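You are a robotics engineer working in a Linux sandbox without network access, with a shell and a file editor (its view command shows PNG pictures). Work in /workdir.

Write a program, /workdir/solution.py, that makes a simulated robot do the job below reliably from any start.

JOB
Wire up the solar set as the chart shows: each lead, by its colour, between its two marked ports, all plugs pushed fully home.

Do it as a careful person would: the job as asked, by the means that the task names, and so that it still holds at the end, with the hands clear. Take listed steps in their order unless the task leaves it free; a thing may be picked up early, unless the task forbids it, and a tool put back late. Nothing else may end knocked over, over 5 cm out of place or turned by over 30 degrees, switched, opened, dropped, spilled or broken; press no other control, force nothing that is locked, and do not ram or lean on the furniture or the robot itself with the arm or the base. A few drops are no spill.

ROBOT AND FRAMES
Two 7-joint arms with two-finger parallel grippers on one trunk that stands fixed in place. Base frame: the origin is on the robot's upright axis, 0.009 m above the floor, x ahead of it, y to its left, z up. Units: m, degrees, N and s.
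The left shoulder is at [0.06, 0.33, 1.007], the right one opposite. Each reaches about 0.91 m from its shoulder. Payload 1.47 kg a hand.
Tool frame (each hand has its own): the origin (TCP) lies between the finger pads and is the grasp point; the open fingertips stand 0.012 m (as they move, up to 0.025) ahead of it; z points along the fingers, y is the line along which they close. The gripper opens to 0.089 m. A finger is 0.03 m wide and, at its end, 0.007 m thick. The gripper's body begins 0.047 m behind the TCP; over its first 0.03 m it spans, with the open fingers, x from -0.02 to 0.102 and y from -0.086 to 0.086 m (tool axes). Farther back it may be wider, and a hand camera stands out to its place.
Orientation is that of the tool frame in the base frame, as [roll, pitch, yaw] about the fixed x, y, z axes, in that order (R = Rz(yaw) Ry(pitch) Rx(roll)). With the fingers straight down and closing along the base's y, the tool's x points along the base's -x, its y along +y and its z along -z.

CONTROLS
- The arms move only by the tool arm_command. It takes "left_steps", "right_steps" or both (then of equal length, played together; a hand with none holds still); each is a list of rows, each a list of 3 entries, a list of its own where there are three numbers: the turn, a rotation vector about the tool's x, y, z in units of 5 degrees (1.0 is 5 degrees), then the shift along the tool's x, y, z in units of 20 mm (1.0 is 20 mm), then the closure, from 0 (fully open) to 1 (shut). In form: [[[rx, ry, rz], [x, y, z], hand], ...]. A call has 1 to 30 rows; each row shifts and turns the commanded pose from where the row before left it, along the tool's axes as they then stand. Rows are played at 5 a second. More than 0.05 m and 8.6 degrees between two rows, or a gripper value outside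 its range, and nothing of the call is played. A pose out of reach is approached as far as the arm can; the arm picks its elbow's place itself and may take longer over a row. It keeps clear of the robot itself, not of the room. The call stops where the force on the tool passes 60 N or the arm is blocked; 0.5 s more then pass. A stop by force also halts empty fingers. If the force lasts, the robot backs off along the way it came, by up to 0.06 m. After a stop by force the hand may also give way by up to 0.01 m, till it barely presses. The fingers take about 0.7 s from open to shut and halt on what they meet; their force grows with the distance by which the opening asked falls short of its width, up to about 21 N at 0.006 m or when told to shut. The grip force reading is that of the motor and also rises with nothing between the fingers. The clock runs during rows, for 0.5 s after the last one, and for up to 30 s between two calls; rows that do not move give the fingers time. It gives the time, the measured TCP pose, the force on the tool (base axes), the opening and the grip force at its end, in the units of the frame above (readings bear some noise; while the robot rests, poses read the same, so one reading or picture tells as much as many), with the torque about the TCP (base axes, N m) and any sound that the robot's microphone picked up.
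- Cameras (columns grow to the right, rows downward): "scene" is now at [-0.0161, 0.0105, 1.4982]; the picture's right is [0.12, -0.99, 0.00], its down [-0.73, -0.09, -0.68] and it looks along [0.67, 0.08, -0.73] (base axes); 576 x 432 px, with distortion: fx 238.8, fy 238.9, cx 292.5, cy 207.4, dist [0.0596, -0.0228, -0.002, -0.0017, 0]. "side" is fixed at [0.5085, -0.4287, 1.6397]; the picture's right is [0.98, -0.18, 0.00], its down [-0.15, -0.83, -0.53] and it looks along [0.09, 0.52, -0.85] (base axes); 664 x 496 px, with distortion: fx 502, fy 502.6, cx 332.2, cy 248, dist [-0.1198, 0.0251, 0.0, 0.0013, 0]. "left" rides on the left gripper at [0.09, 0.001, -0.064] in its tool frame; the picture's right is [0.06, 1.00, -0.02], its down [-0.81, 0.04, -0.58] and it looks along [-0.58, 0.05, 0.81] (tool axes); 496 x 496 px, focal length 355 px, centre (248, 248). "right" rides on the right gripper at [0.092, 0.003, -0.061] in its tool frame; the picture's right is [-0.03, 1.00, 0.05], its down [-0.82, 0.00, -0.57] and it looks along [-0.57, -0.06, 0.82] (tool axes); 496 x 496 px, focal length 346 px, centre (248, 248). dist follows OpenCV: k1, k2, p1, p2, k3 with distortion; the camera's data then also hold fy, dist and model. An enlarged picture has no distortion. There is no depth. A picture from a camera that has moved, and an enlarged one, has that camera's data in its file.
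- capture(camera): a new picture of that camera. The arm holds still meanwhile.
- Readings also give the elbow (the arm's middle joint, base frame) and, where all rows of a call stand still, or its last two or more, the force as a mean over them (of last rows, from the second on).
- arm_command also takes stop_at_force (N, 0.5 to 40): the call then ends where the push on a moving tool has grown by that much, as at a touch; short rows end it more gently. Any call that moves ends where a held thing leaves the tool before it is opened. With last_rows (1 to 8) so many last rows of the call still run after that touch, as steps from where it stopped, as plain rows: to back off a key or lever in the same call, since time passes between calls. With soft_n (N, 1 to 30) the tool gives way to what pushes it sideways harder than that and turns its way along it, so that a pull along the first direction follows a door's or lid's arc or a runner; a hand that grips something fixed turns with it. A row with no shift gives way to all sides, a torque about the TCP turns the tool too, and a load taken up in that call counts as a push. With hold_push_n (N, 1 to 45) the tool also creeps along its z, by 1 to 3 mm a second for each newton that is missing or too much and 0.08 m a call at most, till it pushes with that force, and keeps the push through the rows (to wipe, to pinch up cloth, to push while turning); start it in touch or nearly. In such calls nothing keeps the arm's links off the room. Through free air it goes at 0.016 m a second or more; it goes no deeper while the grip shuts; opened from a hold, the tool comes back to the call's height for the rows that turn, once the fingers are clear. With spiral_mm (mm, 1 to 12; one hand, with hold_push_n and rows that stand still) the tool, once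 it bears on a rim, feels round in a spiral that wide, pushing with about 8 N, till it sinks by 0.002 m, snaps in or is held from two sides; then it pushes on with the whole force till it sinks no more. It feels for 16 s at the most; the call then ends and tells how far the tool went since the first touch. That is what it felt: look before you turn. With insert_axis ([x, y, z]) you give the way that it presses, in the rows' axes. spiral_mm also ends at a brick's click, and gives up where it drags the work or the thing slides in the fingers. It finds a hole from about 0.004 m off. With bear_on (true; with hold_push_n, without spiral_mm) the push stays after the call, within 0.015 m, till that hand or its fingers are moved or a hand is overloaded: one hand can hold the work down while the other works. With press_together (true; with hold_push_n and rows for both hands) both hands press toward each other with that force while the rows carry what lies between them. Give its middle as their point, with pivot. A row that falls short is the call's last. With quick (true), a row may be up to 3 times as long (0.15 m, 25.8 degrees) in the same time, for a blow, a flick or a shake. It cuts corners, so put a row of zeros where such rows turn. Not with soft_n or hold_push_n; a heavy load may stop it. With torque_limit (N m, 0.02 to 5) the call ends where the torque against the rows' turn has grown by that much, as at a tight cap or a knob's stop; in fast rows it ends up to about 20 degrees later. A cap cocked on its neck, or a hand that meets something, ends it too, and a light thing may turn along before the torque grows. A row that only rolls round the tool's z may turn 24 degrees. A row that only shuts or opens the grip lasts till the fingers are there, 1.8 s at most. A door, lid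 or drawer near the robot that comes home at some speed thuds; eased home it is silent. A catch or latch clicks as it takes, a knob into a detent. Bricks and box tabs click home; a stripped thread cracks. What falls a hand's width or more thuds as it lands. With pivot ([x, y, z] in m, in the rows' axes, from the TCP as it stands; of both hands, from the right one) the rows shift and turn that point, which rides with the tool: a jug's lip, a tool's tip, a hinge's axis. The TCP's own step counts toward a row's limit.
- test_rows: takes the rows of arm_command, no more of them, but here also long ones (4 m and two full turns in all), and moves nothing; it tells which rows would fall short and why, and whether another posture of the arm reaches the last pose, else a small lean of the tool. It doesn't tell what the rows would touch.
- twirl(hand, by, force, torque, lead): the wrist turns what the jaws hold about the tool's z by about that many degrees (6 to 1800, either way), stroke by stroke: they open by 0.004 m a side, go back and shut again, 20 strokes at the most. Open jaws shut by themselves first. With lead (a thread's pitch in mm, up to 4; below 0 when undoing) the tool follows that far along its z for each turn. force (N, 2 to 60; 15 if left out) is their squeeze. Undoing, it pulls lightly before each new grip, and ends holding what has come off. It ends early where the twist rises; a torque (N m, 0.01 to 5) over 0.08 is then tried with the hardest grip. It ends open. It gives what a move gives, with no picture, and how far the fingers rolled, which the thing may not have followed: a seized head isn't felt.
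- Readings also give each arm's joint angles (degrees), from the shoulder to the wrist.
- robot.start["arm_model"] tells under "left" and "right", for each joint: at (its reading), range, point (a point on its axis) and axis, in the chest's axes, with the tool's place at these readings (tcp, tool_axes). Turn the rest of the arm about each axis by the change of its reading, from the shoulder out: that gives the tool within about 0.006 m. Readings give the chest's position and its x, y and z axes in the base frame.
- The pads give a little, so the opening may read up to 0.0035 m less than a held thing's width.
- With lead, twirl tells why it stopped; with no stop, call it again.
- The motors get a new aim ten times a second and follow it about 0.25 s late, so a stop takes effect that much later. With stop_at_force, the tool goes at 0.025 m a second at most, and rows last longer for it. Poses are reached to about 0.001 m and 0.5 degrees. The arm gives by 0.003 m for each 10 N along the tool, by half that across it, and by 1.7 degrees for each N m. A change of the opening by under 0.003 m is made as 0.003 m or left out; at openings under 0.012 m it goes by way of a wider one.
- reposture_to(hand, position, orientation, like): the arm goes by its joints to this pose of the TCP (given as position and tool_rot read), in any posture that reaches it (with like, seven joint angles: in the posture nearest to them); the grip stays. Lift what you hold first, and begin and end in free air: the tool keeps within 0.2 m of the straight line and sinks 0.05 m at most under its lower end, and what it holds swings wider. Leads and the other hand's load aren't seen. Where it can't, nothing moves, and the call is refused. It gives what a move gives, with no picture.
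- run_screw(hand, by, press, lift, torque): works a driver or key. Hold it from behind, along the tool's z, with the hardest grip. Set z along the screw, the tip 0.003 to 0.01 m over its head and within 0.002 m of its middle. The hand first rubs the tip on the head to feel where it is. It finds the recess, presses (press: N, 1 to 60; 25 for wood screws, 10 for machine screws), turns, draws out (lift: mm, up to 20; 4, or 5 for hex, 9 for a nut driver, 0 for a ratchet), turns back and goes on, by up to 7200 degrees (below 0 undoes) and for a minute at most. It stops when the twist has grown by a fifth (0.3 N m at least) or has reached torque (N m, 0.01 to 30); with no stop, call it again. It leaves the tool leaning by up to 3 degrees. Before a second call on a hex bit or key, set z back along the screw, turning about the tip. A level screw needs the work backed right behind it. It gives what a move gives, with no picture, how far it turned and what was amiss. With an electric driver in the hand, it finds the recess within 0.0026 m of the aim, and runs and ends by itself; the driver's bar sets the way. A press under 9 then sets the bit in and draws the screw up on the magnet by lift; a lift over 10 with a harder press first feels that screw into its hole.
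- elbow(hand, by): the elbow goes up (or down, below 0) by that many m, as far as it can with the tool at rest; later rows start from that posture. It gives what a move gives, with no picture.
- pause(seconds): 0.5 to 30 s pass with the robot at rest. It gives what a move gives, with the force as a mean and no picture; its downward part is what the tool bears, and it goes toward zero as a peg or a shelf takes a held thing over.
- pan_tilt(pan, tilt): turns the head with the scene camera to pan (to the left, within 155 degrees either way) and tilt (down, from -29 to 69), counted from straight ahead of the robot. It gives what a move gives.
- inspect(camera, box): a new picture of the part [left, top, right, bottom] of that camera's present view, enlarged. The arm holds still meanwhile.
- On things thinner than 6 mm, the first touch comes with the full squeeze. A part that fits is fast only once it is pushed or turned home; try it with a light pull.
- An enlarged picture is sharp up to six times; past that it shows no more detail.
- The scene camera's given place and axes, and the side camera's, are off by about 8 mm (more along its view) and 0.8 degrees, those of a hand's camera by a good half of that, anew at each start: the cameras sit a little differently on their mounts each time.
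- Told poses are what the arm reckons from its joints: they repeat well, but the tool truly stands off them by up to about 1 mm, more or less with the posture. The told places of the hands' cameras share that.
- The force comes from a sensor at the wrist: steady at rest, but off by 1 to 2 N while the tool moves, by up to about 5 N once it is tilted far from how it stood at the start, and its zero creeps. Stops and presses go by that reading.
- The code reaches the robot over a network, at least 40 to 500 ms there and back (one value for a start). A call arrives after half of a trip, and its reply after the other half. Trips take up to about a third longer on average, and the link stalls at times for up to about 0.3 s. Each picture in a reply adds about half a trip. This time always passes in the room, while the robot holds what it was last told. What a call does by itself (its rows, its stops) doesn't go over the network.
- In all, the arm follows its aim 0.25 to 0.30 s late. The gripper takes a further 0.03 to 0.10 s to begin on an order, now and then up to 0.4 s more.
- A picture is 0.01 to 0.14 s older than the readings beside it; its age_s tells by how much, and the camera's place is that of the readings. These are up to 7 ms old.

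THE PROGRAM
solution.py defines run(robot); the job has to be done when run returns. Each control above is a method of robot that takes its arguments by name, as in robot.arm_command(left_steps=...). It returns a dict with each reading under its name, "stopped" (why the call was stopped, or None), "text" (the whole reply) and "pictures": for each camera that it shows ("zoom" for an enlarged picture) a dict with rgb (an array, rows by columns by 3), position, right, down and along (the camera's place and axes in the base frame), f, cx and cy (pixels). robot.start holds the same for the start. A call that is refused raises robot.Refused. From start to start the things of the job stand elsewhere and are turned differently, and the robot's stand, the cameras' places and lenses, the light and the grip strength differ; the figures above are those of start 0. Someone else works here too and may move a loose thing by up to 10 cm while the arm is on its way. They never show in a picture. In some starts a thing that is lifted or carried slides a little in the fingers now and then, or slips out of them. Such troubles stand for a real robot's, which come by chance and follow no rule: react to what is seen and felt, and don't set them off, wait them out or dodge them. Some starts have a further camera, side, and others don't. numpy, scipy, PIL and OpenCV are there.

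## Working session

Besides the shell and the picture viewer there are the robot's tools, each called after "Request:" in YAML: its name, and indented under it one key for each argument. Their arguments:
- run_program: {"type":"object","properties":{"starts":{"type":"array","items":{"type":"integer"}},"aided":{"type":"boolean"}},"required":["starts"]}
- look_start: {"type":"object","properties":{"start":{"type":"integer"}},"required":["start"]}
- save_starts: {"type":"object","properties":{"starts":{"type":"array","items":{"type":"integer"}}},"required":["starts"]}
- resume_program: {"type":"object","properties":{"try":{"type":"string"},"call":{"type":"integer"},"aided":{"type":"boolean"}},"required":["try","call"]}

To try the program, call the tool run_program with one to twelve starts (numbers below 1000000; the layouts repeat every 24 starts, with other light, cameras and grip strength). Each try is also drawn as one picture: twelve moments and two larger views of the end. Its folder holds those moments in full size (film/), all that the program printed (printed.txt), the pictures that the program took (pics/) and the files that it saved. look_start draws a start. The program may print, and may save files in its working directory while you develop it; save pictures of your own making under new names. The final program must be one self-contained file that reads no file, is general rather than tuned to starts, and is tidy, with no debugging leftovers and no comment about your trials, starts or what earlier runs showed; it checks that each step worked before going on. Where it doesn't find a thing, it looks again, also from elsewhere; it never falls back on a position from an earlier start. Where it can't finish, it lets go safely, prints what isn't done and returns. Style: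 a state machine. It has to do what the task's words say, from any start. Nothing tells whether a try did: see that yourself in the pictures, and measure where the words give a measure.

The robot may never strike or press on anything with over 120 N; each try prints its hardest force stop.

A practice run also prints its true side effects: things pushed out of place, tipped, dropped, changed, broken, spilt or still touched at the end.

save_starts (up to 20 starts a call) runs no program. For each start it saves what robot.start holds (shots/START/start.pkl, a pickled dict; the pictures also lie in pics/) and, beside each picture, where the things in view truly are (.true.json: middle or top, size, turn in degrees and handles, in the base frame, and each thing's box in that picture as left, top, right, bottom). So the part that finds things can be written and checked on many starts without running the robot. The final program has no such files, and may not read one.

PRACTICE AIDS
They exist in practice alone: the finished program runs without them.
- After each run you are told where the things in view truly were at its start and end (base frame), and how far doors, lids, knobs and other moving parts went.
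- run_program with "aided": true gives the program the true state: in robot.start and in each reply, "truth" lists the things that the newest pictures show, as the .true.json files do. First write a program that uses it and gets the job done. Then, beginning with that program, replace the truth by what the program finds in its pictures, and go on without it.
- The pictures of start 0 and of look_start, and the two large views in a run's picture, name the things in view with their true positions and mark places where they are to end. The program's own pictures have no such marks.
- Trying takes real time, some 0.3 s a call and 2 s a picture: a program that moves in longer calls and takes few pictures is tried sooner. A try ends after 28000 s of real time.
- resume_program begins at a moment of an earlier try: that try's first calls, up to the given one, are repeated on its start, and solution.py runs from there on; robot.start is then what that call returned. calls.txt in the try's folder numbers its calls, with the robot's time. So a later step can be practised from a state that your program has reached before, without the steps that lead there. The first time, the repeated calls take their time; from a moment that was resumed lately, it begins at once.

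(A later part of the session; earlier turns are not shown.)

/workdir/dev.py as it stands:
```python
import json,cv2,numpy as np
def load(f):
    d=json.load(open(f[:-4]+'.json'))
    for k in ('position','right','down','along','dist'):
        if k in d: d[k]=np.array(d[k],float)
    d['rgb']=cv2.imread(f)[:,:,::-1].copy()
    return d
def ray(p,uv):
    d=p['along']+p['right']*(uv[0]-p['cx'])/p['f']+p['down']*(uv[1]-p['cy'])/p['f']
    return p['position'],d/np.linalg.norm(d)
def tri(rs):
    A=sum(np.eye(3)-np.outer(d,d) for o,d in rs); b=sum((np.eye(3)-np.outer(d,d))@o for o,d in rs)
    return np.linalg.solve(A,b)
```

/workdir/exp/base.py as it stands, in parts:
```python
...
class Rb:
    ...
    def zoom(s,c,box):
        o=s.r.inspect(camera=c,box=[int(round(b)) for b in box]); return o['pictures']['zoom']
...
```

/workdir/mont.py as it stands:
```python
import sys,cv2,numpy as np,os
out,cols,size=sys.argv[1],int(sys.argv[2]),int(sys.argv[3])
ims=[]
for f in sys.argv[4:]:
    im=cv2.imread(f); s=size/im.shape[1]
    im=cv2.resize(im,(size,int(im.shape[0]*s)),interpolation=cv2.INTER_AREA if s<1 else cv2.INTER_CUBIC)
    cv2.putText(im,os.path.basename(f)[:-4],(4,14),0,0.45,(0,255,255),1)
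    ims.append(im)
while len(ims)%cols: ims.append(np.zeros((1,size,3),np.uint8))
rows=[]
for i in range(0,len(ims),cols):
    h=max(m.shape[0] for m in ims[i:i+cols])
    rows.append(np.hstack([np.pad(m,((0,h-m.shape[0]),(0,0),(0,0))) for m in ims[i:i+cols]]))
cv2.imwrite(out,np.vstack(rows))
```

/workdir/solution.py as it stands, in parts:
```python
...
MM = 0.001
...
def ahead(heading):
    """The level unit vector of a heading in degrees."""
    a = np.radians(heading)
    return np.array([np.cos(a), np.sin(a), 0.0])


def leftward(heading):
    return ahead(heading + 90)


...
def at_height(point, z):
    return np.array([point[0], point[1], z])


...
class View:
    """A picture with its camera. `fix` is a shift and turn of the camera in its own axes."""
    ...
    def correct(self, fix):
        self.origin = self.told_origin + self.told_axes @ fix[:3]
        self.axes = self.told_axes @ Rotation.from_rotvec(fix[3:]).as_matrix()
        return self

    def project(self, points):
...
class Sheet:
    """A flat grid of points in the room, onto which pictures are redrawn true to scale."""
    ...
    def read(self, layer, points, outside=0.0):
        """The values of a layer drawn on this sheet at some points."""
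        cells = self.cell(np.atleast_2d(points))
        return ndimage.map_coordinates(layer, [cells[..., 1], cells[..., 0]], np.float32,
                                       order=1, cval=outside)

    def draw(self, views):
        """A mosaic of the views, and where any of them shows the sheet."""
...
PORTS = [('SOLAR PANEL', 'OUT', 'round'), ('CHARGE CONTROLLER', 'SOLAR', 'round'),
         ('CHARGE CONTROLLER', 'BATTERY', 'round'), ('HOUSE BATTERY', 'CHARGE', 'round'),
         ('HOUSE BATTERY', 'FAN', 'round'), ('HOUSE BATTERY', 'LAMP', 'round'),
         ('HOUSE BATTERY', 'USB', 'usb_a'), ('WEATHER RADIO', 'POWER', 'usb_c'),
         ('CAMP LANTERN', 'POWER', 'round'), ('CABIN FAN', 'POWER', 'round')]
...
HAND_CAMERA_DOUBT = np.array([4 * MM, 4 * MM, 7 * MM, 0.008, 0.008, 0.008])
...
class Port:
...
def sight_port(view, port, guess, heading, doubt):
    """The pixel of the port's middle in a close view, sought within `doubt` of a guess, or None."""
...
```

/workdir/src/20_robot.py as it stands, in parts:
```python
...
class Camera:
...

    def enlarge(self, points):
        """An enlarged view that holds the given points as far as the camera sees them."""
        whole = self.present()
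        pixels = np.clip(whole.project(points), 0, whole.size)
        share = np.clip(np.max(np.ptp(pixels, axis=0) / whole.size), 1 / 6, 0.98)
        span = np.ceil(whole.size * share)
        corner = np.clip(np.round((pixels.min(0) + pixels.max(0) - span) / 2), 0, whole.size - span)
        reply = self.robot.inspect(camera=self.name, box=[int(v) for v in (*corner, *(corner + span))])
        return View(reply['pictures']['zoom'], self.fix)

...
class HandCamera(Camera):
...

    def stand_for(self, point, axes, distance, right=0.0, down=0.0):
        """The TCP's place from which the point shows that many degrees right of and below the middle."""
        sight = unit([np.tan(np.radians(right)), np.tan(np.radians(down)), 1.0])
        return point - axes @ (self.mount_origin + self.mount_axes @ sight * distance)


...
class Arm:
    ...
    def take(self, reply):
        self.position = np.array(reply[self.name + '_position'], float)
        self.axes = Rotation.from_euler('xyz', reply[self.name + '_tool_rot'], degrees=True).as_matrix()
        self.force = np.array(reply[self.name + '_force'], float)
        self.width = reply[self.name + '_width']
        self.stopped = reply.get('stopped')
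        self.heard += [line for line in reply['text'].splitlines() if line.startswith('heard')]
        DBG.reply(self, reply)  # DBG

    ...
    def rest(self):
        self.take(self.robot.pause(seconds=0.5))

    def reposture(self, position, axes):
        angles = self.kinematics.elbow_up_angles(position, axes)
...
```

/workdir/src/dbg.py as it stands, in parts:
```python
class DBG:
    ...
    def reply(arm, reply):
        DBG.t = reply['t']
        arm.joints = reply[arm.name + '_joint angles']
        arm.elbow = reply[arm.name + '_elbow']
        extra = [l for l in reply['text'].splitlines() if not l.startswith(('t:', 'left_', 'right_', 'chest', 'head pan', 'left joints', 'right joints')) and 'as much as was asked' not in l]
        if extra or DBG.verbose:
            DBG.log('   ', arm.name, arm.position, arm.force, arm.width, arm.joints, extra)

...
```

Request:
run_program:
  starts: [13,5,0]
  aided: true

```text
start 13: the program ran to its end; ended at 118 s after 139 calls; force stops 0; side effects: none; picture: runs/012_start13/film.png
truly, at the start (base frame, m): yellow lead middle [0.657, 0.239, 0.734]; yellow plug middle [0.737, 0.347, 0.737], turned -61.0 degrees; yellow plug middle [0.636, 0.106, 0.736], turned -173.0 degrees; red lead middle [0.68, 0.134, 0.734]; red plug middle [0.718, 0.268, 0.736], turned -30.0 degrees; red plug middle [0.7, -0.006, 0.736], turned -158.0 degrees; blue lead middle [0.589, -0.076, 0.735]; blue plug middle [0.591, 0.202, 0.736], turned -7.0 degrees; blue plug middle [0.528, -0.343, 0.736], turned 157.0 degrees; green lead middle [0.588, -0.17, 0.734]; green plug middle [0.627, 0.019, 0.737], turned -37.0 degrees; green plug middle [0.58, -0.362, 0.736], turned 170.0 degrees; black lead middle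 [0.638, -0.247, 0.733]; black plug middle [0.693, -0.113, 0.735], turned -23.0 degrees; black plug middle [0.627, -0.384, 0.735], turned -167.0 degrees
truly, at the end (base frame, m): yellow lead middle [0.657, 0.239, 0.734]; yellow plug middle [0.737, 0.347, 0.737], turned -61.0 degrees; yellow plug middle [0.636, 0.106, 0.736], turned -173.0 degrees; red lead middle [0.68, 0.134, 0.734]; red plug middle [0.718, 0.268, 0.736], turned -30.0 degrees; red plug middle [0.7, -0.006, 0.736], turned -158.0 degrees; blue lead middle [0.589, -0.076, 0.735]; blue plug middle [0.591, 0.202, 0.736], turned -7.0 degrees; blue plug middle [0.528, -0.343, 0.736], turned 157.0 degrees; green lead middle [0.588, -0.17, 0.734]; green plug middle [0.627, 0.019, 0.737], turned -37.0 degrees; green plug middle [0.58, -0.362, 0.736], turned 170.0 degrees; black lead middle [0.638, -0.247, 0.733]; black plug middle [0.693, -0.113, 0.735], turned -23.0 degrees; black plug middle [0.627, -0.384, 0.735], turned -167.0 degrees

start 5: the program ran to its end; ended at 90 s after 105 calls; force stops 0; side effects: none; picture: runs/012_start5/film.png
truly, at the start (base frame, m): yellow lead middle [0.746, -0.104, 0.737]; yellow plug middle [0.853, -0.006, 0.738], turned -48.0 degrees; yellow plug middle [0.644, -0.207, 0.739], turned 137.0 degrees; red lead middle [0.702, -0.158, 0.738]; red plug middle [0.766, -0.03, 0.738], turned -21.0 degrees; red plug middle [0.641, -0.285, 0.738], turned 143.0 degrees; blue lead middle [0.602, -0.326, 0.735]; blue plug middle [0.679, -0.076, 0.738], turned -39.0 degrees; blue plug middle [0.493, -0.57, 0.738], turned 132.0 degrees; green lead middle [0.403, -0.485, 0.735]; green plug middle [0.553, -0.367, 0.738], turned -61.0 degrees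; green plug middle [0.34, -0.659, 0.738], turned 179.0 degrees; black lead middle [0.406, -0.564, 0.735]; black plug middle [0.486, -0.456, 0.736], turned -51.0 degrees; black plug middle [0.437, -0.682, 0.737], turned -139.0 degrees
truly, at the end (base frame, m): yellow lead middle [0.746, -0.104, 0.737]; yellow plug middle [0.853, -0.006, 0.738], turned -48.0 degrees; yellow plug middle [0.644, -0.207, 0.739], turned 137.0 degrees; red lead middle [0.702, -0.158, 0.738]; red plug middle [0.766, -0.03, 0.738], turned -21.0 degrees; red plug middle [0.641, -0.285, 0.738], turned 143.0 degrees; blue lead middle [0.602, -0.326, 0.735]; blue plug middle [0.679, -0.076, 0.738], turned -39.0 degrees; blue plug middle [0.493, -0.57, 0.738], turned 132.0 degrees; green lead middle [0.403, -0.485, 0.735]; green plug middle [0.553, -0.367, 0.738], turned -61.0 degrees; green plug middle [0.34, -0.659, 0.738], turned 179.0 degrees; black lead middle [0.406, -0.564, 0.735]; black plug middle [0.486, -0.456, 0.736], turned -51.0 degrees; black plug middle [0.437, -0.682, 0.737], turned -139.0 degrees

start 0: the program ran to its end; ended at 147 s after 139 calls; force stops 0; side effects: none; picture: runs/012_start0/film.png
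truly, at the start (base frame, m): yellow lead middle [0.524, 0.368, 0.734]; yellow plug middle [0.499, 0.51, 0.737], turned 11.0 degrees; yellow plug middle [0.54, 0.229, 0.737], turned -158.0 degrees; red lead middle [0.588, 0.33, 0.734]; red plug middle [0.567, 0.467, 0.737], turned -13.0 degrees; red plug middle [0.631, 0.2, 0.737], turned -139.0 degrees; blue lead middle [0.551, 0.073, 0.734]; blue plug middle [0.498, 0.351, 0.737], turned 9.0 degrees; blue plug middle [0.565, -0.209, 0.737], turned -177.0 degrees; green lead middle [0.613, -0.033, 0.734]; green plug middle [0.636, 0.163, 0.737], turned -4.0 degrees; green plug middle [0.651, -0.215, 0.737], turned -144.0 degrees; black lead middle [0.673, -0.096, 0.734]; black plug middle [0.681, 0.043, 0.736], turned -22.0 degrees; black plug middle [0.68, -0.237, 0.736], turned -172.0 degrees
truly, at the end (base frame, m): yellow lead middle [0.524, 0.368, 0.734]; yellow plug middle [0.499, 0.51, 0.737], turned 11.0 degrees; yellow plug middle [0.54, 0.229, 0.737], turned -158.0 degrees; red lead middle [0.588, 0.33, 0.734]; red plug middle [0.567, 0.467, 0.737], turned -13.0 degrees; red plug middle [0.631, 0.2, 0.737], turned -139.0 degrees; blue lead middle [0.551, 0.073, 0.734]; blue plug middle [0.498, 0.351, 0.737], turned 9.0 degrees; blue plug middle [0.565, -0.209, 0.737], turned -177.0 degrees; green lead middle [0.613, -0.033, 0.734]; green plug middle [0.636, 0.163, 0.737], turned -4.0 degrees; green plug middle [0.651, -0.215, 0.737], turned -144.0 degrees; black lead middle [0.673, -0.096, 0.734]; black plug middle [0.681, 0.043, 0.736], turned -22.0 degrees; black plug middle [0.68, -0.237, 0.736], turned -172.0 degrees
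```

```bash
cd /workdir && for s in 13 5 0; do grep -v -e "port (" -e chart runs/012_start$s/log.txt | cut -c1-200; done; python3 - <<'EOF'
import pickle,numpy as np,cv2
im=np.full((500,700,3),255,np.uint8)
for s in (13,5,0):
    d=pickle.load(open(f'runs/012_start{s}/bench.pkl','rb'))
    for l,v,c,x,z in d['cands']:
        near=np.hypot(x,z)<0.012
        cv2.circle(im,(int(v*400),int(499-c*2500)),3,(0,160,0) if near else (0,0,255),-1)
cv2.line(im,(0,int(499-.015*2500)),(700,int(499-(.015+.02*700/400)*2500)),(0,0,0))
cv2.imwrite('v/a1.png',im)
EOF
```

```text
[34] adjust left [-3.  -2.3  4.1  1.1 -5.9 -7.7] miss 0.85 1.71 OUT [0.7617 0.3564 0.7654]
[65] adjust right [-4.1 -5.3 -6.1  2.7 -3.9 -6.9] miss 0.50 1.38 USB [ 0.7096 -0.0822  0.7665]
[70] adjust right [-4.2 -5.5 -6.2  2.2 -4.  -5.9] miss 0.47 1.37 POWER [ 0.6692 -0.3917  0.769 ]
[76] adjust right [-4.2 -5.5 -6.2  1.9 -4.1 -5.5] miss 0.42 1.36 POWER [ 0.6942 -0.1834  0.7675]
[81] table 0.731 0.728 -6.8519 [-3.0671  1.5774 -2.4767 -5.6806  3.631   4.9993] 4.8795
[81] OUT yellow {'left': array([376.9,  -1.2,  34.4])}
[81] USB black {'right': array([-64.7,  -1.9,  35.5])}
[81] POWER black {'right': array([-167.1,    1.3,   36.5])}
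[81] POWER blue {'right': array([-376.9,    1.2,   38. ])}
[38] adjust right [ 3.3 -0.9  5.3 -4.3 -4.1  6.5] miss 0.26 0.57 SOLAR [ 0.7636 -0.2161  0.7689]
[44] adjust right [ 3.3 -0.8  5.3 -4.  -3.9  6. ] miss 0.25 0.62 OUT [ 0.8468 -0.1006  0.7692]
[50] adjust right [ 3.2 -0.9  5.3 -4.2 -3.7  5.6] miss 0.24 0.67 POWER [ 0.4143 -0.7197  0.7687]
[55] adjust right [ 3.2 -0.9  5.3 -4.5 -3.5  5.1] miss 0.24 0.73 POWER [ 0.5298 -0.5441  0.7746]
[62] table 0.732 0.73 -34.9678 [-1.0462  0.784   3.6472 -2.1743 -6.2152  0.258 ] 4.3727
[62] OUT yellow {'right': array([377.6,  -0.7,  37.2])}
[62] SOLAR yellow {'right': array([235.3,   1.3,  36.8])}
[62] POWER black {'right': array([-167.6,    4.9,   42.6])}
[62] POWER blue {'right': array([-377.6,   -1.1,   36.7])}
[78] test_rows right hand would fall short: row 1 (row 1: the arm is stretched; short by 0.085 m and 0.0 degrees; another posture of the arm reaches the last pose)
[80]     right [ 0.5784 -0.0273  0.9566] [-0.7  1.3  0.8] 0.0887 [34.0, 67.4, 51.0, 30.3, 98.2, -93.0, -89.5] ['right hand out of reach, approached as far as the arm can: row 4 (row 4: joint 6 at its 
[45] adjust left [-0.3  3.3  0.9 -9.1  1.   4. ] miss 0.16 0.30 USB [0.6964 0.0488 0.7701]
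[52] adjust left [-0.3  3.3  0.9 -9.1  0.8  4.3] miss 0.15 0.31 OUT [0.6414 0.4904 0.77  ]
[94] adjust right [ 0.9  0.1 -8.2 -2.4  3.4 13.6] miss 0.14 0.43 POWER [ 0.7054 -0.0511  0.7726]
[99] adjust right [ 0.9  0.1 -8.2 -2.4  3.4 13.6] miss 0.12 0.43 POWER [ 0.7336 -0.2592  0.7698]
[104] table 0.731 0.7311 7.0111 [ 2.6525 -0.1483  5.0071  0.206  -3.1102 -2.2721] 4.9533
[104] OUT yellow {'left': array([377.6,  -0.1,  39. ])}
[104] USB black {'left': array([-67.4,  -0.8,  39.1])}
[104] POWER black {'right': array([-167.7,    2.5,   41.6])}
[104] POWER blue {'right': array([-377.6,   -0.1,   38.8])}
```

View /workdir/v/a1.png

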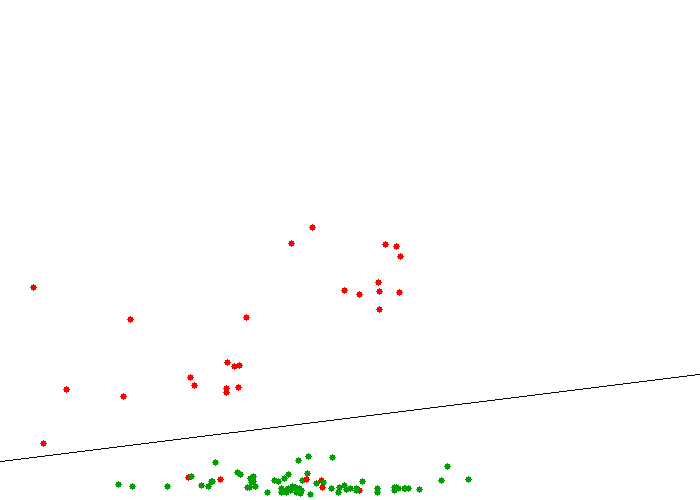

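```bash
cd /workdir && cat > exp/cal.py <<'EOF'
import sys,glob,pickle,json; sys.path.insert(0,'.')
import os
from solution import *
from dev import load
run=sys.argv[1]
d=pickle.load(open(run+'/bench.pkl','rb'))
ports=[Port(*P,p) for P,p in zip(PORTS,d['ports'])]
calls=open(run+'/calls.txt').read().splitlines()
S={'left':[],'right':[]}
for f in sorted(glob.glob(run+'/pics/*zoom.png')):
    n=int(os.path.basename(f)[:3]); 
    line=[c for c in calls if c.split()[0].strip(':')==str(n)][0]
    cam='left' if 'left' in line else 'right' if 'right' in line else None
    pic=load(f); v=View(pic)
    if v.origin[2]>1.4: continue
    p=min(ports,key=lambda p:np.linalg.norm(v.project(p.point)-v.size/2))
    if np.linalg.norm(v.project(p.point)-v.size/2)>120: continue
    px=sight_port(v,p,p.point,d['heading'],0.014)
    if px is None: continue
    v.n=n; v.age=pic.get('age_s')
    S[cam].append((p,v,px))
for cam,s in S.items():
    if len(s)<6: continue
    ps=list(dict.fromkeys(p for p,_,_ in s)); G=np.array([p.point for p in ps])
    for fs in (1e-6,0.01):
        def mis(x):
            out=[]
            for p,v,px in s:
                v.correct(x[:6]); q=(G+x[7:].reshape(-1,3))[ps.index(p)]
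                out.append(((v.project(q)-v.centre)*(1+x[6])+v.centre-px)/v.focal*np.linalg.norm(q-v.origin)/0.0002)
            return np.concatenate(out+[x[:6]/HAND_CAMERA_DOUBT,[x[6]/fs],x[7:]/0.05])
        r=least_squares(mis,np.zeros(7+G.size),x_scale=1e-3)
        np.set_printoptions(precision=2,suppress=True,linewidth=200)
        print(cam,fs,r.x[:7]*1000,'z',((G+r.x[7:].reshape(-1,3))[:,2]-d['tz'])*1000)
        print('  ',np.linalg.norm(r.fun[:2*len(s)].reshape(-1,2),axis=1)*.2)
    print([(v.n,v.age) for _,v,_ in s])
EOF
sed -n 14,26p runs/012_start13/calls.txt | cut -c1-150;  python3 exp/cal.py runs/012_start13;  python3 exp/cal.py runs/012_start5
```

```text
14 15.9 s inspect
15 16.1 s test_rows
16 17.6 s arm_command
17 17.6 s inspect
18 17.9 s test_rows
19 19.1 s arm_command
20 19.2 s inspect
21 19.3 s test_rows
22 20.9 s arm_command
23 21.0 s inspect
24 21.1 s test_rows
25 23.4 s arm_command
26 23.4 s inspectTraceback (most recent call last):
  File "/workdir/exp/cal.py", line 21, in <module>
    S[cam].append((p,v,px))
    ~^^^^^
KeyError: None
Traceback (most recent call last):
  File "/workdir/exp/cal.py", line 21, in <module>
    S[cam].append((p,v,px))
    ~^^^^^
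KeyError: None
```

```bash
cd /workdir && cat runs/012_start13/pics/017_zoom.json | tr -d ' \n'; echo; ls runs/012_start13/pics/*zoom.png | sed 's/.*\///; s/_zoom.png//' | tr '\n' ' '; sed -i "s/    cam='left' if .*/    cam='left' if n<int(sys.argv[2]) else 'right'/" exp/cal.py; python3 exp/cal.py runs/012_start13 48;  python3 exp/cal.py runs/012_start5 0
```

```text
005 006 007 008 010 016 019 022 026 029 033 036 039 043 046 049 058 061 064 068 071 074 078 081 085 088 091 095 098 102 105 111 112 113 114 120 123 126 130 133 141 145 148 151 154 cat: runs/012_start13/pics/017_zoom.json: No such file or directory
Traceback (most recent call last):
  File "/workdir/exp/cal.py", line 12, in <module>
    line=[c for c in calls if c.split()[0].strip(':')==str(n)][0]
         ~~~~~~~~~~~~~~~~~~~~~~~~~~~~~~~~~~~~~~~~~~~~~~~~~~~~~^^^
IndexError: list index out of range
Traceback (most recent call last):
  File "/workdir/exp/cal.py", line 12, in <module>
    line=[c for c in calls if c.split()[0].strip(':')==str(n)][0]
         ~~~~~~~~~~~~~~~~~~~~~~~~~~~~~~~~~~~~~~~~~~~~~~~~~~~~~^^^
IndexError: list index out of range
```

```bash
cd /workdir && sed -i "/    line=\[c for/d" exp/cal.py; python3 exp/cal.py runs/012_start13 52;  python3 exp/cal.py runs/012_start5 0
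```

```text
left 1e-06 [-2.82 -2.3   3.45  2.52 -6.17 -6.78  0.  ] z [35.01]
   [0.47 0.62 0.33 1.01 1.45 0.7  1.5  1.31 1.   0.32 0.69]
left 0.01 [-2.82 -2.18  3.12  3.16 -6.17 -6.77  2.04] z [35.01]
   [0.52 0.61 0.33 1.02 1.46 0.66 1.5  1.3  0.98 0.32 0.69]
[(16, 0.117), (19, 0.112), (22, 0.125), (26, 0.12), (29, 0.127), (33, 0.116), (36, 0.133), (39, 0.128), (43, 0.122), (46, 0.108), (49, 0.134)]
right 1e-06 [-3.89 -5.85 -6.59  1.81 -5.47 -5.81 -0.  ] z [36.25 38.48 36.89]
   [0.76 0.4  0.37 0.24 0.35 1.17 0.49 0.17 0.36 0.87 0.15 0.16 0.08 0.09]
right 0.01 [-3.85 -6.11 -5.84  0.36 -5.63 -5.86 -4.64] z [36.27 38.41 36.83]
   [0.7  0.42 0.38 0.21 0.36 1.16 0.51 0.2  0.34 0.88 0.15 0.16 0.08 0.08]
[(58, 0.124), (61, 0.115), (68, 0.123), (71, 0.14), (74, 0.109), (78, 0.126), (81, 0.139), (85, 0.137), (88, 0.139), (91, 0.122), (95, 0.115), (98, 0.122), (102, 0.111), (105, 0.119)]
right 1e-06 [ 3.19 -0.89  5.4  -4.4  -3.47  5.31 -0.  ] z [36.75 37.1  36.58 42.52]
   [0.13 0.18 0.28 0.2  0.33 0.48 0.04 0.38 0.16 0.67 0.24 0.09 0.09 0.14 0.13 0.31 0.31]
right 0.01 [ 3.05 -1.31  6.64 -6.95 -3.02  5.53 -7.36] z [36.72 36.91 36.31 42.22]
   [0.18 0.22 0.28 0.19 0.3  0.38 0.02 0.31 0.19 0.65 0.22 0.08 0.08 0.14 0.13 0.31 0.31]
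[(17, 0.034), (20, 0.024), (23, 0.045), (27, 0.026), (30, 0.032), (33, 0.052), (37, 0.049), (40, 0.055), (43, 0.048), (47, 0.052), (50, 0.025), (54, 0.027), (57, 0.043), (61, 0.025), (64, 0.039), (68, 0.036), (71, 0.033)]
```

```bash
cd /workdir && python3 mont.py v/a1.png 4 300 runs/012_start5/pics/068_zoom.png runs/012_start5/pics/071_zoom.png runs/012_start13/pics/102_zoom.png runs/012_start13/pics/088_zoom.png; python3 - <<'EOF'
p='/workdir/src/20_robot.py'
s=open(p).read()
s=s.replace('''    def stand_for(self, point''','''    def enlarge(self, points):
        if not self.arm.steady:
            self.arm.rest()
        return super().enlarge(points)

    def stand_for(self, point''')
s=s.replace('''        self.stopped = reply.get('stopped')
''','''        self.stopped = reply.get('stopped')
        self.steady = False
''')
s=s.replace('''        self.take(self.robot.pause(seconds=0.5))
''','''        self.take(self.robot.pause(seconds=0.5))
        self.steady = True
''')
open(p,'w').write(s)
EOF
cat src/10*.py src/dbg.py src/[2-5]*.py exp/e2.py > solution.py
```

```text
(no output)
```

View /workdir/v/a1.png

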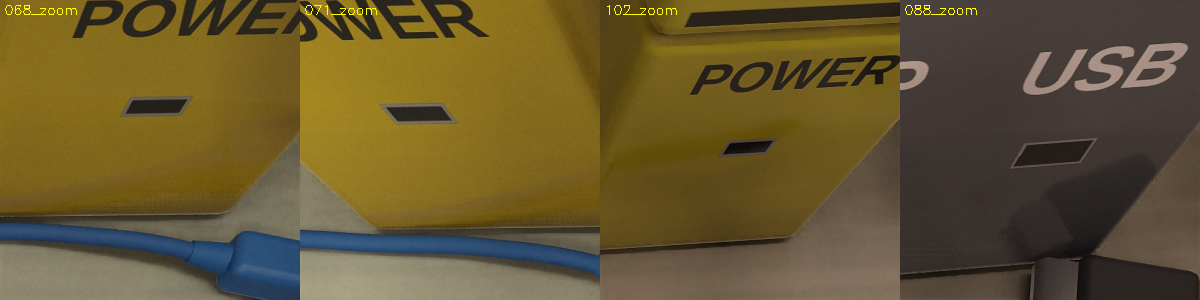

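Request:
run_program:
  starts: [13,1,2,3,4,6,7,8,18]
  aided: true

```text
start 13: the program ran to its end; ended at 154 s after 175 calls; force stops 0; side effects: none; picture: runs/013_start13/film.png
truly, at the start (base frame, m): yellow lead middle [0.657, 0.239, 0.734]; yellow plug middle [0.737, 0.347, 0.737], turned -61.0 degrees; yellow plug middle [0.636, 0.106, 0.736], turned -173.0 degrees; red lead middle [0.68, 0.134, 0.734]; red plug middle [0.718, 0.268, 0.736], turned -30.0 degrees; red plug middle [0.7, -0.006, 0.736], turned -158.0 degrees; blue lead middle [0.589, -0.076, 0.735]; blue plug middle [0.591, 0.202, 0.736], turned -7.0 degrees; blue plug middle [0.528, -0.343, 0.736], turned 157.0 degrees; green lead middle [0.588, -0.17, 0.734]; green plug middle [0.627, 0.019, 0.737], turned -37.0 degrees; green plug middle [0.58, -0.362, 0.736], turned 170.0 degrees; black lead middle [0.638, -0.247, 0.733]; black plug middle [0.693, -0.113, 0.735], turned -23.0 degrees; black plug middle [0.627, -0.384, 0.735], turned -167.0 degrees
truly, at the end (base frame, m): yellow lead middle [0.657, 0.239, 0.734]; yellow plug middle [0.737, 0.347, 0.737], turned -61.0 degrees; yellow plug middle [0.636, 0.106, 0.736], turned -173.0 degrees; red lead middle [0.68, 0.134, 0.734]; red plug middle [0.718, 0.268, 0.736], turned -30.0 degrees; red plug middle [0.7, -0.006, 0.736], turned -158.0 degrees; blue lead middle [0.589, -0.076, 0.735]; blue plug middle [0.591, 0.202, 0.736], turned -7.0 degrees; blue plug middle [0.528, -0.343, 0.736], turned 157.0 degrees; green lead middle [0.588, -0.17, 0.734]; green plug middle [0.627, 0.019, 0.737], turned -37.0 degrees; green plug middle [0.58, -0.362, 0.736], turned 170.0 degrees; black lead middle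 [0.638, -0.247, 0.733]; black plug middle [0.693, -0.113, 0.735], turned -23.0 degrees; black plug middle [0.627, -0.384, 0.735], turned -167.0 degrees

start 1: the program ran to its end; ended at 189 s after 183 calls; force stops 0; side effects: none; picture: runs/013_start1/film.png
truly, at the start (base frame, m): yellow lead middle [0.609, 0.243, 0.751]; yellow plug middle [0.611, 0.385, 0.754], turned -17.0 degrees; yellow plug middle [0.643, 0.102, 0.754], turned -161.0 degrees; red lead middle [0.665, 0.139, 0.751]; red plug middle [0.716, 0.27, 0.754], turned -33.0 degrees; red plug middle [0.653, 0.001, 0.754], turned -164.0 degrees; blue lead middle [0.624, -0.083, 0.75]; blue plug middle [0.556, 0.194, 0.754], turned 14.0 degrees; blue plug middle [0.69, -0.361, 0.754], turned -167.0 degrees; green lead middle [0.614, -0.205, 0.752]; green plug middle [0.642, -0.012, 0.754], turned 10.0 degrees; green plug middle [0.599, -0.399, 0.754], turned -170.0 degrees; black lead middle [0.624, -0.284, 0.751]; black plug middle [0.666, -0.144, 0.753], turned -27.0 degrees; black plug middle [0.643, -0.424, 0.752], turned -161.0 degrees
truly, at the end (base frame, m): yellow lead middle [0.609, 0.243, 0.751]; yellow plug middle [0.611, 0.385, 0.754], turned -17.0 degrees; yellow plug middle [0.643, 0.102, 0.754], turned -161.0 degrees; red lead middle [0.665, 0.139, 0.751]; red plug middle [0.716, 0.27, 0.754], turned -33.0 degrees; red plug middle [0.653, 0.001, 0.754], turned -164.0 degrees; blue lead middle [0.624, -0.083, 0.75]; blue plug middle [0.556, 0.194, 0.754], turned 14.0 degrees; blue plug middle [0.69, -0.361, 0.754], turned -167.0 degrees; green lead middle [0.614, -0.205, 0.752]; green plug middle [0.642, -0.012, 0.754], turned 10.0 degrees;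 green plug middle [0.599, -0.399, 0.754], turned -170.0 degrees; black lead middle [0.624, -0.284, 0.751]; black plug middle [0.666, -0.144, 0.753], turned -27.0 degrees; black plug middle [0.643, -0.424, 0.752], turned -161.0 degrees

start 2: the program ran to its end; ended at 158 s after 167 calls; force stops 0; side effects: none; picture: runs/013_start2/film.png
truly, at the start (base frame, m): yellow lead middle [0.558, 0.53, 0.737]; yellow plug middle [0.521, 0.655, 0.74], turned -9.0 degrees; yellow plug middle [0.644, 0.425, 0.74], turned -171.0 degrees; red lead middle [0.56, 0.458, 0.739]; red plug middle [0.605, 0.592, 0.74], turned -28.0 degrees; red plug middle [0.58, 0.323, 0.74], turned -143.0 degrees; blue lead middle [0.554, 0.147, 0.736]; blue plug middle [0.496, 0.401, 0.74], turned -26.0 degrees; blue plug middle [0.607, -0.121, 0.74], turned -171.0 degrees; green lead middle [0.64, -0.001, 0.737]; green plug middle [0.632, 0.194, 0.74], turned 16.0 degrees; green plug middle [0.693, -0.187, 0.74], turned -150.0 degrees; black lead middle [0.637, 0.091, 0.74]; black plug middle [0.688, 0.216, 0.738], turned -11.0 degrees; black plug middle [0.688, -0.008, 0.739], turned -112.0 degrees
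truly, at the end (base frame, m): yellow lead middle [0.558, 0.53, 0.737]; yellow plug middle [0.521, 0.655, 0.74], turned -9.0 degrees; yellow plug middle [0.644, 0.425, 0.74], turned -171.0 degrees; red lead middle [0.56, 0.458, 0.739]; red plug middle [0.605, 0.592, 0.74], turned -28.0 degrees; red plug middle [0.58, 0.323, 0.74], turned -143.0 degrees; blue lead middle [0.554, 0.147, 0.736]; blue plug middle [0.496, 0.401, 0.74], turned -26.0 degrees; blue plug middle [0.607, -0.121, 0.74], turned -171.0 degrees; green lead middle [0.64, -0.001, 0.737]; green plug middle [0.632, 0.194, 0.74], turned 16.0 degrees; green plug middle [0.693, -0.187, 0.74], turned -150.0 degrees; black lead middle [0.637, 0.091, 0.74]; black plug middle [0.688, 0.216, 0.738], turned -11.0 degrees; black plug middle [0.688, -0.008, 0.739], turned -112.0 degrees

start 3: the program ran to its end; ended at 155 s after 134 calls; force stops 0; side effects: none; picture: runs/013_start3/film.png
truly, at the start (base frame, m): yellow lead middle [0.663, -0.15, 0.753]; yellow plug middle [0.756, -0.042, 0.756], turned -39.0 degrees; yellow plug middle [0.577, -0.255, 0.756], turned 109.0 degrees; red lead middle [0.679, -0.162, 0.753]; red plug middle [0.769, -0.062, 0.756], turned -56.0 degrees; red plug middle [0.65, -0.298, 0.756], turned 180.0 degrees; blue lead middle [0.454, -0.344, 0.752]; blue plug middle [0.596, -0.145, 0.756], turned -87.0 degrees; blue plug middle [0.286, -0.535, 0.756], turned 110.0 degrees; green lead middle [0.394, -0.523, 0.752]; green plug middle [0.531, -0.38, 0.756], turned -37.0 degrees; green plug middle [0.238, -0.644, 0.756], turned 127.0 degrees; black lead middle [0.408, -0.557, 0.752]; black plug middle [0.529, -0.471, 0.754], turned -64.0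 degrees; black plug middle [0.325, -0.677, 0.754], turned 157.0 degrees
truly, at the end (base frame, m): yellow lead middle [0.663, -0.15, 0.753]; yellow plug middle [0.756, -0.042, 0.756], turned -39.0 degrees; yellow plug middle [0.577, -0.255, 0.756], turned 109.0 degrees; red lead middle [0.679, -0.162, 0.753]; red plug middle [0.769, -0.062, 0.756], turned -56.0 degrees; red plug middle [0.65, -0.298, 0.756], turned 180.0 degrees; blue lead middle [0.454, -0.344, 0.752]; blue plug middle [0.596, -0.145, 0.756], turned -87.0 degrees; blue plug middle [0.286, -0.535, 0.756], turned 110.0 degrees; green lead middle [0.394, -0.523, 0.752]; green plug middle [0.531, -0.38, 0.756], turned -37.0 degrees; green plug middle [0.238, -0.644, 0.756], turned 127.0 degrees; black lead middle [0.408, -0.557, 0.752]; black plug middle [0.529, -0.471, 0.754], turned -64.0 degrees; black plug middle [0.325, -0.677, 0.754], turned 157.0 degrees

start 4: the program ran to its end; ended at 164 s after 173 calls; force stops 0; side effects: none; picture: runs/013_start4/film.png
truly, at the start (base frame, m): yellow lead middle [0.652, 0.194, 0.743]; yellow plug middle [0.681, 0.335, 0.746], turned 2.0 degrees; yellow plug middle [0.623, 0.051, 0.746], turned 171.0 degrees; red lead middle [0.674, 0.038, 0.743]; red plug middle [0.674, 0.182, 0.746], turned 13.0 degrees; red plug middle [0.653, -0.105, 0.746], turned 160.0 degrees; blue lead middle [0.526, 0.01, 0.743]; blue plug middle [0.587, 0.271, 0.746], turned -57.0 degrees; blue plug middle [0.52, -0.263, 0.746], turned -145.0 degrees; green lead middle [0.561, -0.239, 0.743]; green plug middle [0.563, -0.04, 0.746], turned 0.0 degrees; green plug middle [0.527, -0.435, 0.746], turned 175.0 degrees; black lead middle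 [0.626, -0.33, 0.743]; black plug middle [0.673, -0.187, 0.745], turned -17.0 degrees; black plug middle [0.579, -0.47, 0.745], turned 170.0 degrees
truly, at the end (base frame, m): yellow lead middle [0.652, 0.194, 0.743]; yellow plug middle [0.681, 0.335, 0.746], turned 2.0 degrees; yellow plug middle [0.623, 0.051, 0.746], turned 171.0 degrees; red lead middle [0.674, 0.038, 0.743]; red plug middle [0.674, 0.182, 0.746], turned 13.0 degrees; red plug middle [0.653, -0.105, 0.746], turned 160.0 degrees; blue lead middle [0.526, 0.01, 0.743]; blue plug middle [0.587, 0.271, 0.746], turned -57.0 degrees; blue plug middle [0.52, -0.263, 0.746], turned -145.0 degrees; green lead middle [0.561, -0.239, 0.743]; green plug middle [0.563, -0.04, 0.746], turned 0.0 degrees; green plug middle [0.527, -0.435, 0.746], turned 175.0 degrees; black lead middle [0.626, -0.33, 0.743]; black plug middle [0.673, -0.187, 0.745], turned -17.0 degrees; black plug middle [0.579, -0.47, 0.745], turned 170.0 degrees

start 6: the program ran to its end; ended at 197 s after 175 calls; force stops 0; side effects: none; picture: runs/013_start6/film.png
truly, at the start (base frame, m): yellow lead middle [0.66, 0.318, 0.745]; yellow plug middle [0.651, 0.463, 0.748], turned 2.0 degrees; yellow plug middle [0.665, 0.173, 0.748], turned 177.0 degrees; red lead middle [0.641, 0.177, 0.745]; red plug middle [0.626, 0.322, 0.748], turned 7.0 degrees; red plug middle [0.652, 0.032, 0.748], turned -177.0 degrees; blue lead middle [0.53, 0.027, 0.743]; blue plug middle [0.571, 0.308, 0.748], turned -10.0 degrees; blue plug middle [0.557, -0.242, 0.748], turned -140.0 degrees; green lead middle [0.607, -0.14, 0.745]; green plug middle [0.619, 0.06, 0.748], turned -8.0 degrees; green plug middle [0.579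, -0.338, 0.748], turned 162.0 degrees; black lead middle [0.636, -0.244, 0.745]; black plug middle [0.642, -0.102, 0.746], turned -13.0 degrees; black plug middle [0.69, -0.378, 0.747], turned -156.0 degrees
truly, at the end (base frame, m): yellow lead middle [0.66, 0.318, 0.745]; yellow plug middle [0.651, 0.463, 0.748], turned 2.0 degrees; yellow plug middle [0.665, 0.173, 0.748], turned 177.0 degrees; red lead middle [0.641, 0.177, 0.745]; red plug middle [0.626, 0.322, 0.748], turned 7.0 degrees; red plug middle [0.652, 0.032, 0.748], turned -177.0 degrees; blue lead middle [0.53, 0.027, 0.743]; blue plug middle [0.571, 0.308, 0.748], turned -10.0 degrees; blue plug middle [0.557, -0.242, 0.748], turned -140.0 degrees; green lead middle [0.607, -0.14, 0.745]; green plug middle [0.619, 0.06, 0.748], turned -8.0 degrees; green plug middle [0.579, -0.338, 0.748], turned 162.0 degrees; black lead middle [0.636, -0.244, 0.745]; black plug middle [0.642, -0.102, 0.746], turned -13.0 degrees; black plug middle [0.69, -0.378, 0.747], turned -156.0 degrees

start 7: the program ran to its end; ended at 201 s after 183 calls; force stops 0; side effects: none; picture: runs/013_start7/film.png
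truly, at the start (base frame, m): yellow lead middle [0.671, 0.2, 0.752]; yellow plug middle [0.685, 0.324, 0.752], turned -45.0 degrees; yellow plug middle [0.667, 0.075, 0.751], turned 132.0 degrees; red lead middle [0.645, 0.322, 0.748]; red plug middle [0.638, 0.467, 0.751], turned 3.0 degrees; red plug middle [0.652, 0.177, 0.751], turned -177.0 degrees; blue lead middle [0.558, 0.031, 0.748]; blue plug middle [0.612, 0.308, 0.751], turned -14.0 degrees; blue plug middle [0.525, -0.246, 0.751], turned -170.0 degrees; green lead middle [0.611, -0.126, 0.748]; green plug middle [0.635, 0.047, 0.751], turned -60.0 degrees; green plug middle [0.59, -0.321, 0.751], turned 176.0 degrees; black lead middle [0.616, -0.238, 0.751]; black plug middle [0.68, -0.112, 0.75], turned -48.0 degrees; black plug middle [0.628, -0.378, 0.75], turned -162.0 degrees
truly, at the end (base frame, m): yellow lead middle [0.671, 0.2, 0.752]; yellow plug middle [0.685, 0.324, 0.752], turned -45.0 degrees; yellow plug middle [0.667, 0.075, 0.751], turned 132.0 degrees; red lead middle [0.645, 0.322, 0.748]; red plug middle [0.638, 0.467, 0.751], turned 3.0 degrees; red plug middle [0.652, 0.177, 0.751], turned -177.0 degrees; blue lead middle [0.558, 0.031, 0.748]; blue plug middle [0.612, 0.308, 0.751], turned -14.0 degrees; blue plug middle [0.525, -0.246, 0.751], turned -170.0 degrees; green lead middle [0.611, -0.126, 0.748]; green plug middle [0.635, 0.047, 0.751], turned -60.0 degrees; green plug middle [0.59, -0.321, 0.751], turned 176.0 degrees; black lead middle [0.616, -0.238, 0.751]; black plug middle [0.68, -0.112, 0.75], turned -48.0 degrees; black plug middle [0.628, -0.378, 0.75], turned -162.0 degrees

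start 8: the program ran to its end; ended at 157 s after 126 calls; force stops 0; side effects: none; picture: runs/013_start8/film.png
truly, at the start (base frame, m): yellow lead middle [0.576, -0.258, 0.74]; yellow plug middle [0.592, -0.12, 0.743], turned -2.0 degrees; yellow plug middle [0.499, -0.332, 0.743], turned 98.0 degrees; red lead middle [0.602, -0.31, 0.74]; red plug middle [0.712, -0.214, 0.743], turned -45.0 degrees; red plug middle [0.484, -0.395, 0.743], turned 125.0 degrees; blue lead middle [0.385, -0.405, 0.739]; blue plug middle [0.566, -0.184, 0.743], turned -40.0 degrees; blue plug middle [0.191, -0.615, 0.743], turned 138.0 degrees; green lead middle [0.307, -0.582, 0.74]; green plug middle [0.439, -0.437, 0.743], turned -33.0 degrees; green plug middle [0.142, -0.694, 0.743], turned 116.0 degrees; black lead middle [0.372, -0.597, 0.739]; black plug middle [0.462, -0.483, 0.741], turned -31.0 degrees; black plug middle [0.269, -0.701, 0.741], turned 140.0 degrees
truly, at the end (base frame, m): yellow lead middle [0.576, -0.258, 0.74]; yellow plug middle [0.592, -0.12, 0.743], turned -2.0 degrees; yellow plug middle [0.499, -0.332, 0.743], turned 98.0 degrees; red lead middle [0.602, -0.31, 0.74]; red plug middle [0.712, -0.214, 0.743], turned -45.0 degrees; red plug middle [0.484, -0.395, 0.743], turned 125.0 degrees; blue lead middle [0.385, -0.405, 0.739]; blue plug middle [0.566, -0.184, 0.743], turned -40.0 degrees; blue plug middle [0.191, -0.615, 0.743], turned 138.0 degrees; green lead middle [0.307, -0.582, 0.74]; green plug middle [0.439, -0.437, 0.743], turned -33.0 degrees; green plug middle [0.142, -0.694, 0.743], turned 116.0 degrees; black lead middle [0.372, -0.597, 0.739]; black plug middle [0.462, -0.483, 0.741], turned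 -31.0 degrees; black plug middle [0.269, -0.701, 0.741], turned 140.0 degrees

start 18: the program ran to its end; ended at 128 s after 139 calls; force stops 0; side effects: none; picture: runs/013_start18/film.png
truly, at the start (base frame, m): yellow lead middle [0.607, -0.201, 0.751]; yellow plug middle [0.715, -0.103, 0.753], turned -46.0 degrees; yellow plug middle [0.489, -0.284, 0.753], turned 119.0 degrees; red lead middle [0.629, -0.256, 0.751]; red plug middle [0.744, -0.198, 0.753], turned -30.0 degrees; red plug middle [0.5, -0.31, 0.753], turned 123.0 degrees; blue lead middle [0.462, -0.492, 0.75]; blue plug middle [0.659, -0.285, 0.753], turned -44.0 degrees; blue plug middle [0.263, -0.697, 0.753], turned 136.0 degrees; green lead middle [0.288, -0.488, 0.75]; green plug middle [0.414, -0.334, 0.753], turned -48.0 degrees; green plug middle [0.141, -0.621, 0.753], turned 121.0 degrees; black lead middle [0.398, -0.52, 0.75]; black plug middle [0.498, -0.409, 0.752], turned -35.0 degrees; black plug middle [0.285, -0.616, 0.752], turned 128.0 degrees
truly, at the end (base frame, m): yellow lead middle [0.607, -0.201, 0.751]; yellow plug middle [0.715, -0.103, 0.753], turned -46.0 degrees; yellow plug middle [0.489, -0.284, 0.753], turned 119.0 degrees; red lead middle [0.629, -0.256, 0.751]; red plug middle [0.744, -0.198, 0.753], turned -30.0 degrees; red plug middle [0.5, -0.31, 0.753], turned 123.0 degrees; blue lead middle [0.462, -0.492, 0.75]; blue plug middle [0.659, -0.285, 0.753], turned -44.0 degrees; blue plug middle [0.263, -0.697, 0.753], turned 136.0 degrees; green lead middle [0.288, -0.488, 0.75]; green plug middle [0.414, -0.334, 0.753], turned -48.0 degrees; green plug middle [0.141, -0.621, 0.753], turned 121.0 degrees; black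 lead middle [0.398, -0.52, 0.75]; black plug middle [0.498, -0.409, 0.752], turned -35.0 degrees; black plug middle [0.285, -0.616, 0.752], turned 128.0 degrees
```

```bash
cd /workdir && for s in 13 1 2 3 4 6 7 8 18; do echo "== $s"; grep -o -e "miss [0-9. ]*" runs/013_start$s/log.txt | tr '\n' ' '; echo; grep -e SETBACK -e drop -e "not sighted" -e "reach" runs/013_start$s/log.txt | cut -c1-150; done; cat > exp/ds.py <<'EOF'
import sys,glob,pickle; sys.path.insert(0,'/workdir')
from solution import *
def sets(pattern='runs/01[23]_start*'):
    for r in sorted(glob.glob('/workdir/'+pattern)):
        if r.endswith('012_start13'): continue
        d=pickle.load(open(r+'/bench.pkl','rb')); d['name']=r.split('_')[-1]
        d['tiles']=[View(p) for p in d['tiles']]; d['near']=[(t,View(p)) for t,p in d['near']]
        d['spot']=lambda l,o,u=0,d=d: at_height(d['middle']+leftward(d['heading'])*l-ahead(d['heading'])*o,d['tz']+u)
        yield d
EOF
python3 - <<'EOF'
import sys; sys.path.insert(0,'/workdir/exp')
from ds import *
ims=[]
for d in sets():
    sh=Sheet(d['spot'](0,0.1,0.005),-leftward(d['heading']),-ahead(d['heading']),1.2,0.3,1.3*MM)
    im=sh.draw(d['tiles'])[0].astype(np.uint8).copy(); cv2.putText(im,d['name'],(4,14),0,0.5,(255,255,0)); ims.append(im)
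    print(d['name'],round((d['table']-d['tz'])*1000,1),end='; ')
while len(ims)%2: ims.append(ims[0]*0)
cv2.imwrite('v/a1.png',np.vstack([np.hstack(ims[i:i+2]) for i in range(0,len(ims),2)])[...,::-1])
EOF
```

```text
== 13
miss 0.11 0.27  miss 0.15 0.26  miss 0.15 0.24  miss 0.13 0.24  
== 1
miss 0.15 0.37  miss 0.14 0.39  miss 0.50 1.84  miss 0.44 1.77  miss 0.41 1.86  
== 2
miss 0.15 0.33  miss 0.13 0.34  miss 0.16 0.31  
== 3
miss 0.13 0.33  miss 0.13 0.33  miss 0.15 0.34  miss 0.15 0.35  
[104] test_rows right hand would fall short: row 2 (row 2: joint 2, 4 at its end (1 is at the shoulder); short by 0.012 m and 0.0 degrees; another pos
[106] test_rows right hand would fall short: row 2 (row 2: joint 2, 4 at its end (1 is at the shoulder); short by 0.012 m and 0.0 degrees; another pos
[110] test_rows right hand would fall short: row 1, 2 (row 1: joint 4 at its end (1 is at the shoulder); short by 0.043 m and 0.0 degrees; no clear po
[118] test_rows right hand would fall short: row 1, 2 (row 1: the arm would meet the robot's body; short by 0.026 m and 0.0 degrees; no clear posture 
[137] test_rows right hand would fall short: row 2 (row 2: the arm is stretched; short by 0.093 m and 0.0 degrees; another posture of the arm reaches 
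== 4
miss 0.22 0.49  miss 0.13 0.27  miss 0.12 0.27  miss 0.11 0.27  
== 6
miss 0.28 0.43  miss 0.24 0.43  miss 0.22 0.61  miss 0.20 0.61  
== 7
miss 0.31 0.56  miss 0.27 0.56  miss 0.29 0.64  miss 0.30 0.54  miss 0.26 0.54  
== 8
miss 0.17 0.28  miss 0.15 0.28  miss 0.14 0.28  
[114] test_rows right hand would fall short: row 1 (row 1: the arm would meet the robot's body; short by 0.092 m and 0.0 degrees; another posture of t
[119] test_rows right hand would fall short: row 2 (row 2: the arm would meet the robot's body; short by 0.057 m and 0.0 degrees; another posture of t
[119] test_rows right hand would fall short: row 5, 6 (row 5: the arm would meet the robot's body; short by 0.021 m and 0.0 degrees; another posture o
== 18
miss 0.18 0.37  miss 0.16 0.37  miss 0.14 0.36  
[45] not sighted SOLAR PANEL OUT (0, 45, 0, 0.22, 24, -26)
[48] test_rows right hand would fall short: row 6, 7, 8 (row 6: joint 4 at its end (1 is at the shoulder); short by 0.101 m and 1.0 degrees; another p
[53] test_rows right hand would fall short: row 1, 2 (row 1: joint 2, 4 at its end (1 is at the shoulder); short by 0.009 m and 0.0 degrees; another p
[61] test_rows right hand would fall short: row 2, 3, 4, 5 (row 2: the arm would meet the robot's body; short by 0.007 m and 0.0 degrees; another post
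[66] test_rows right hand would fall short: row 2 (row 2: joint 4 at its end (1 is at the shoulder); short by 0.091 m and 0.0 degrees; another posture
[66] test_rows right hand would fall short: row 1, 2, 3 (row 1: joint 4 at its end (1 is at the shoulder); short by 0.006 m and 0.0 degrees; another p
[66] test_rows right hand would fall short: row 1, 2 (row 1: joint 4 at its end (1 is at the shoulder); short by 0.054 m and 3.0 degrees; no clear pos
[66] test_rows right hand would fall short: row 1, 2, 3 (row 1: joint 4 at its end (1 is at the shoulder); short by 0.031 m and 3.0 degrees; another p
[74] test_rows right hand would fall short: row 2, 3, 4, 5 (row 2: the arm would meet the robot's body; short by 0.088 m and 14.0 degrees; another pos
[93] test_rows right hand would fall short: row 2 (row 2: the arm would meet the robot's body; short by 0.031 m and 0.0 degrees; another posture of th
[94] test_rows right hand would fall short: row 2 (row 2: the arm would meet the robot's body; short by 0.031 m and 0.0 degrees; another posture of th
[94] test_rows right hand would fall short: row 2 (row 2: the arm would meet the robot's body; short by 0.085 m and 0.0 degrees; another posture of th
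[100] test_rows right hand would fall short: row 1 (row 1: joint 2, 4 at its end (1 is at the shoulder); short by 0.075 m and 0.0 degrees; another pos
start0 0.1; start5 -2.0; start1 -1.5; start13 -1.6; start18 -1.1; start2 0.4; start3 -0.1; start4 0.8; start6 -0.2; start7 -1.4; start8 -0.5; 
```

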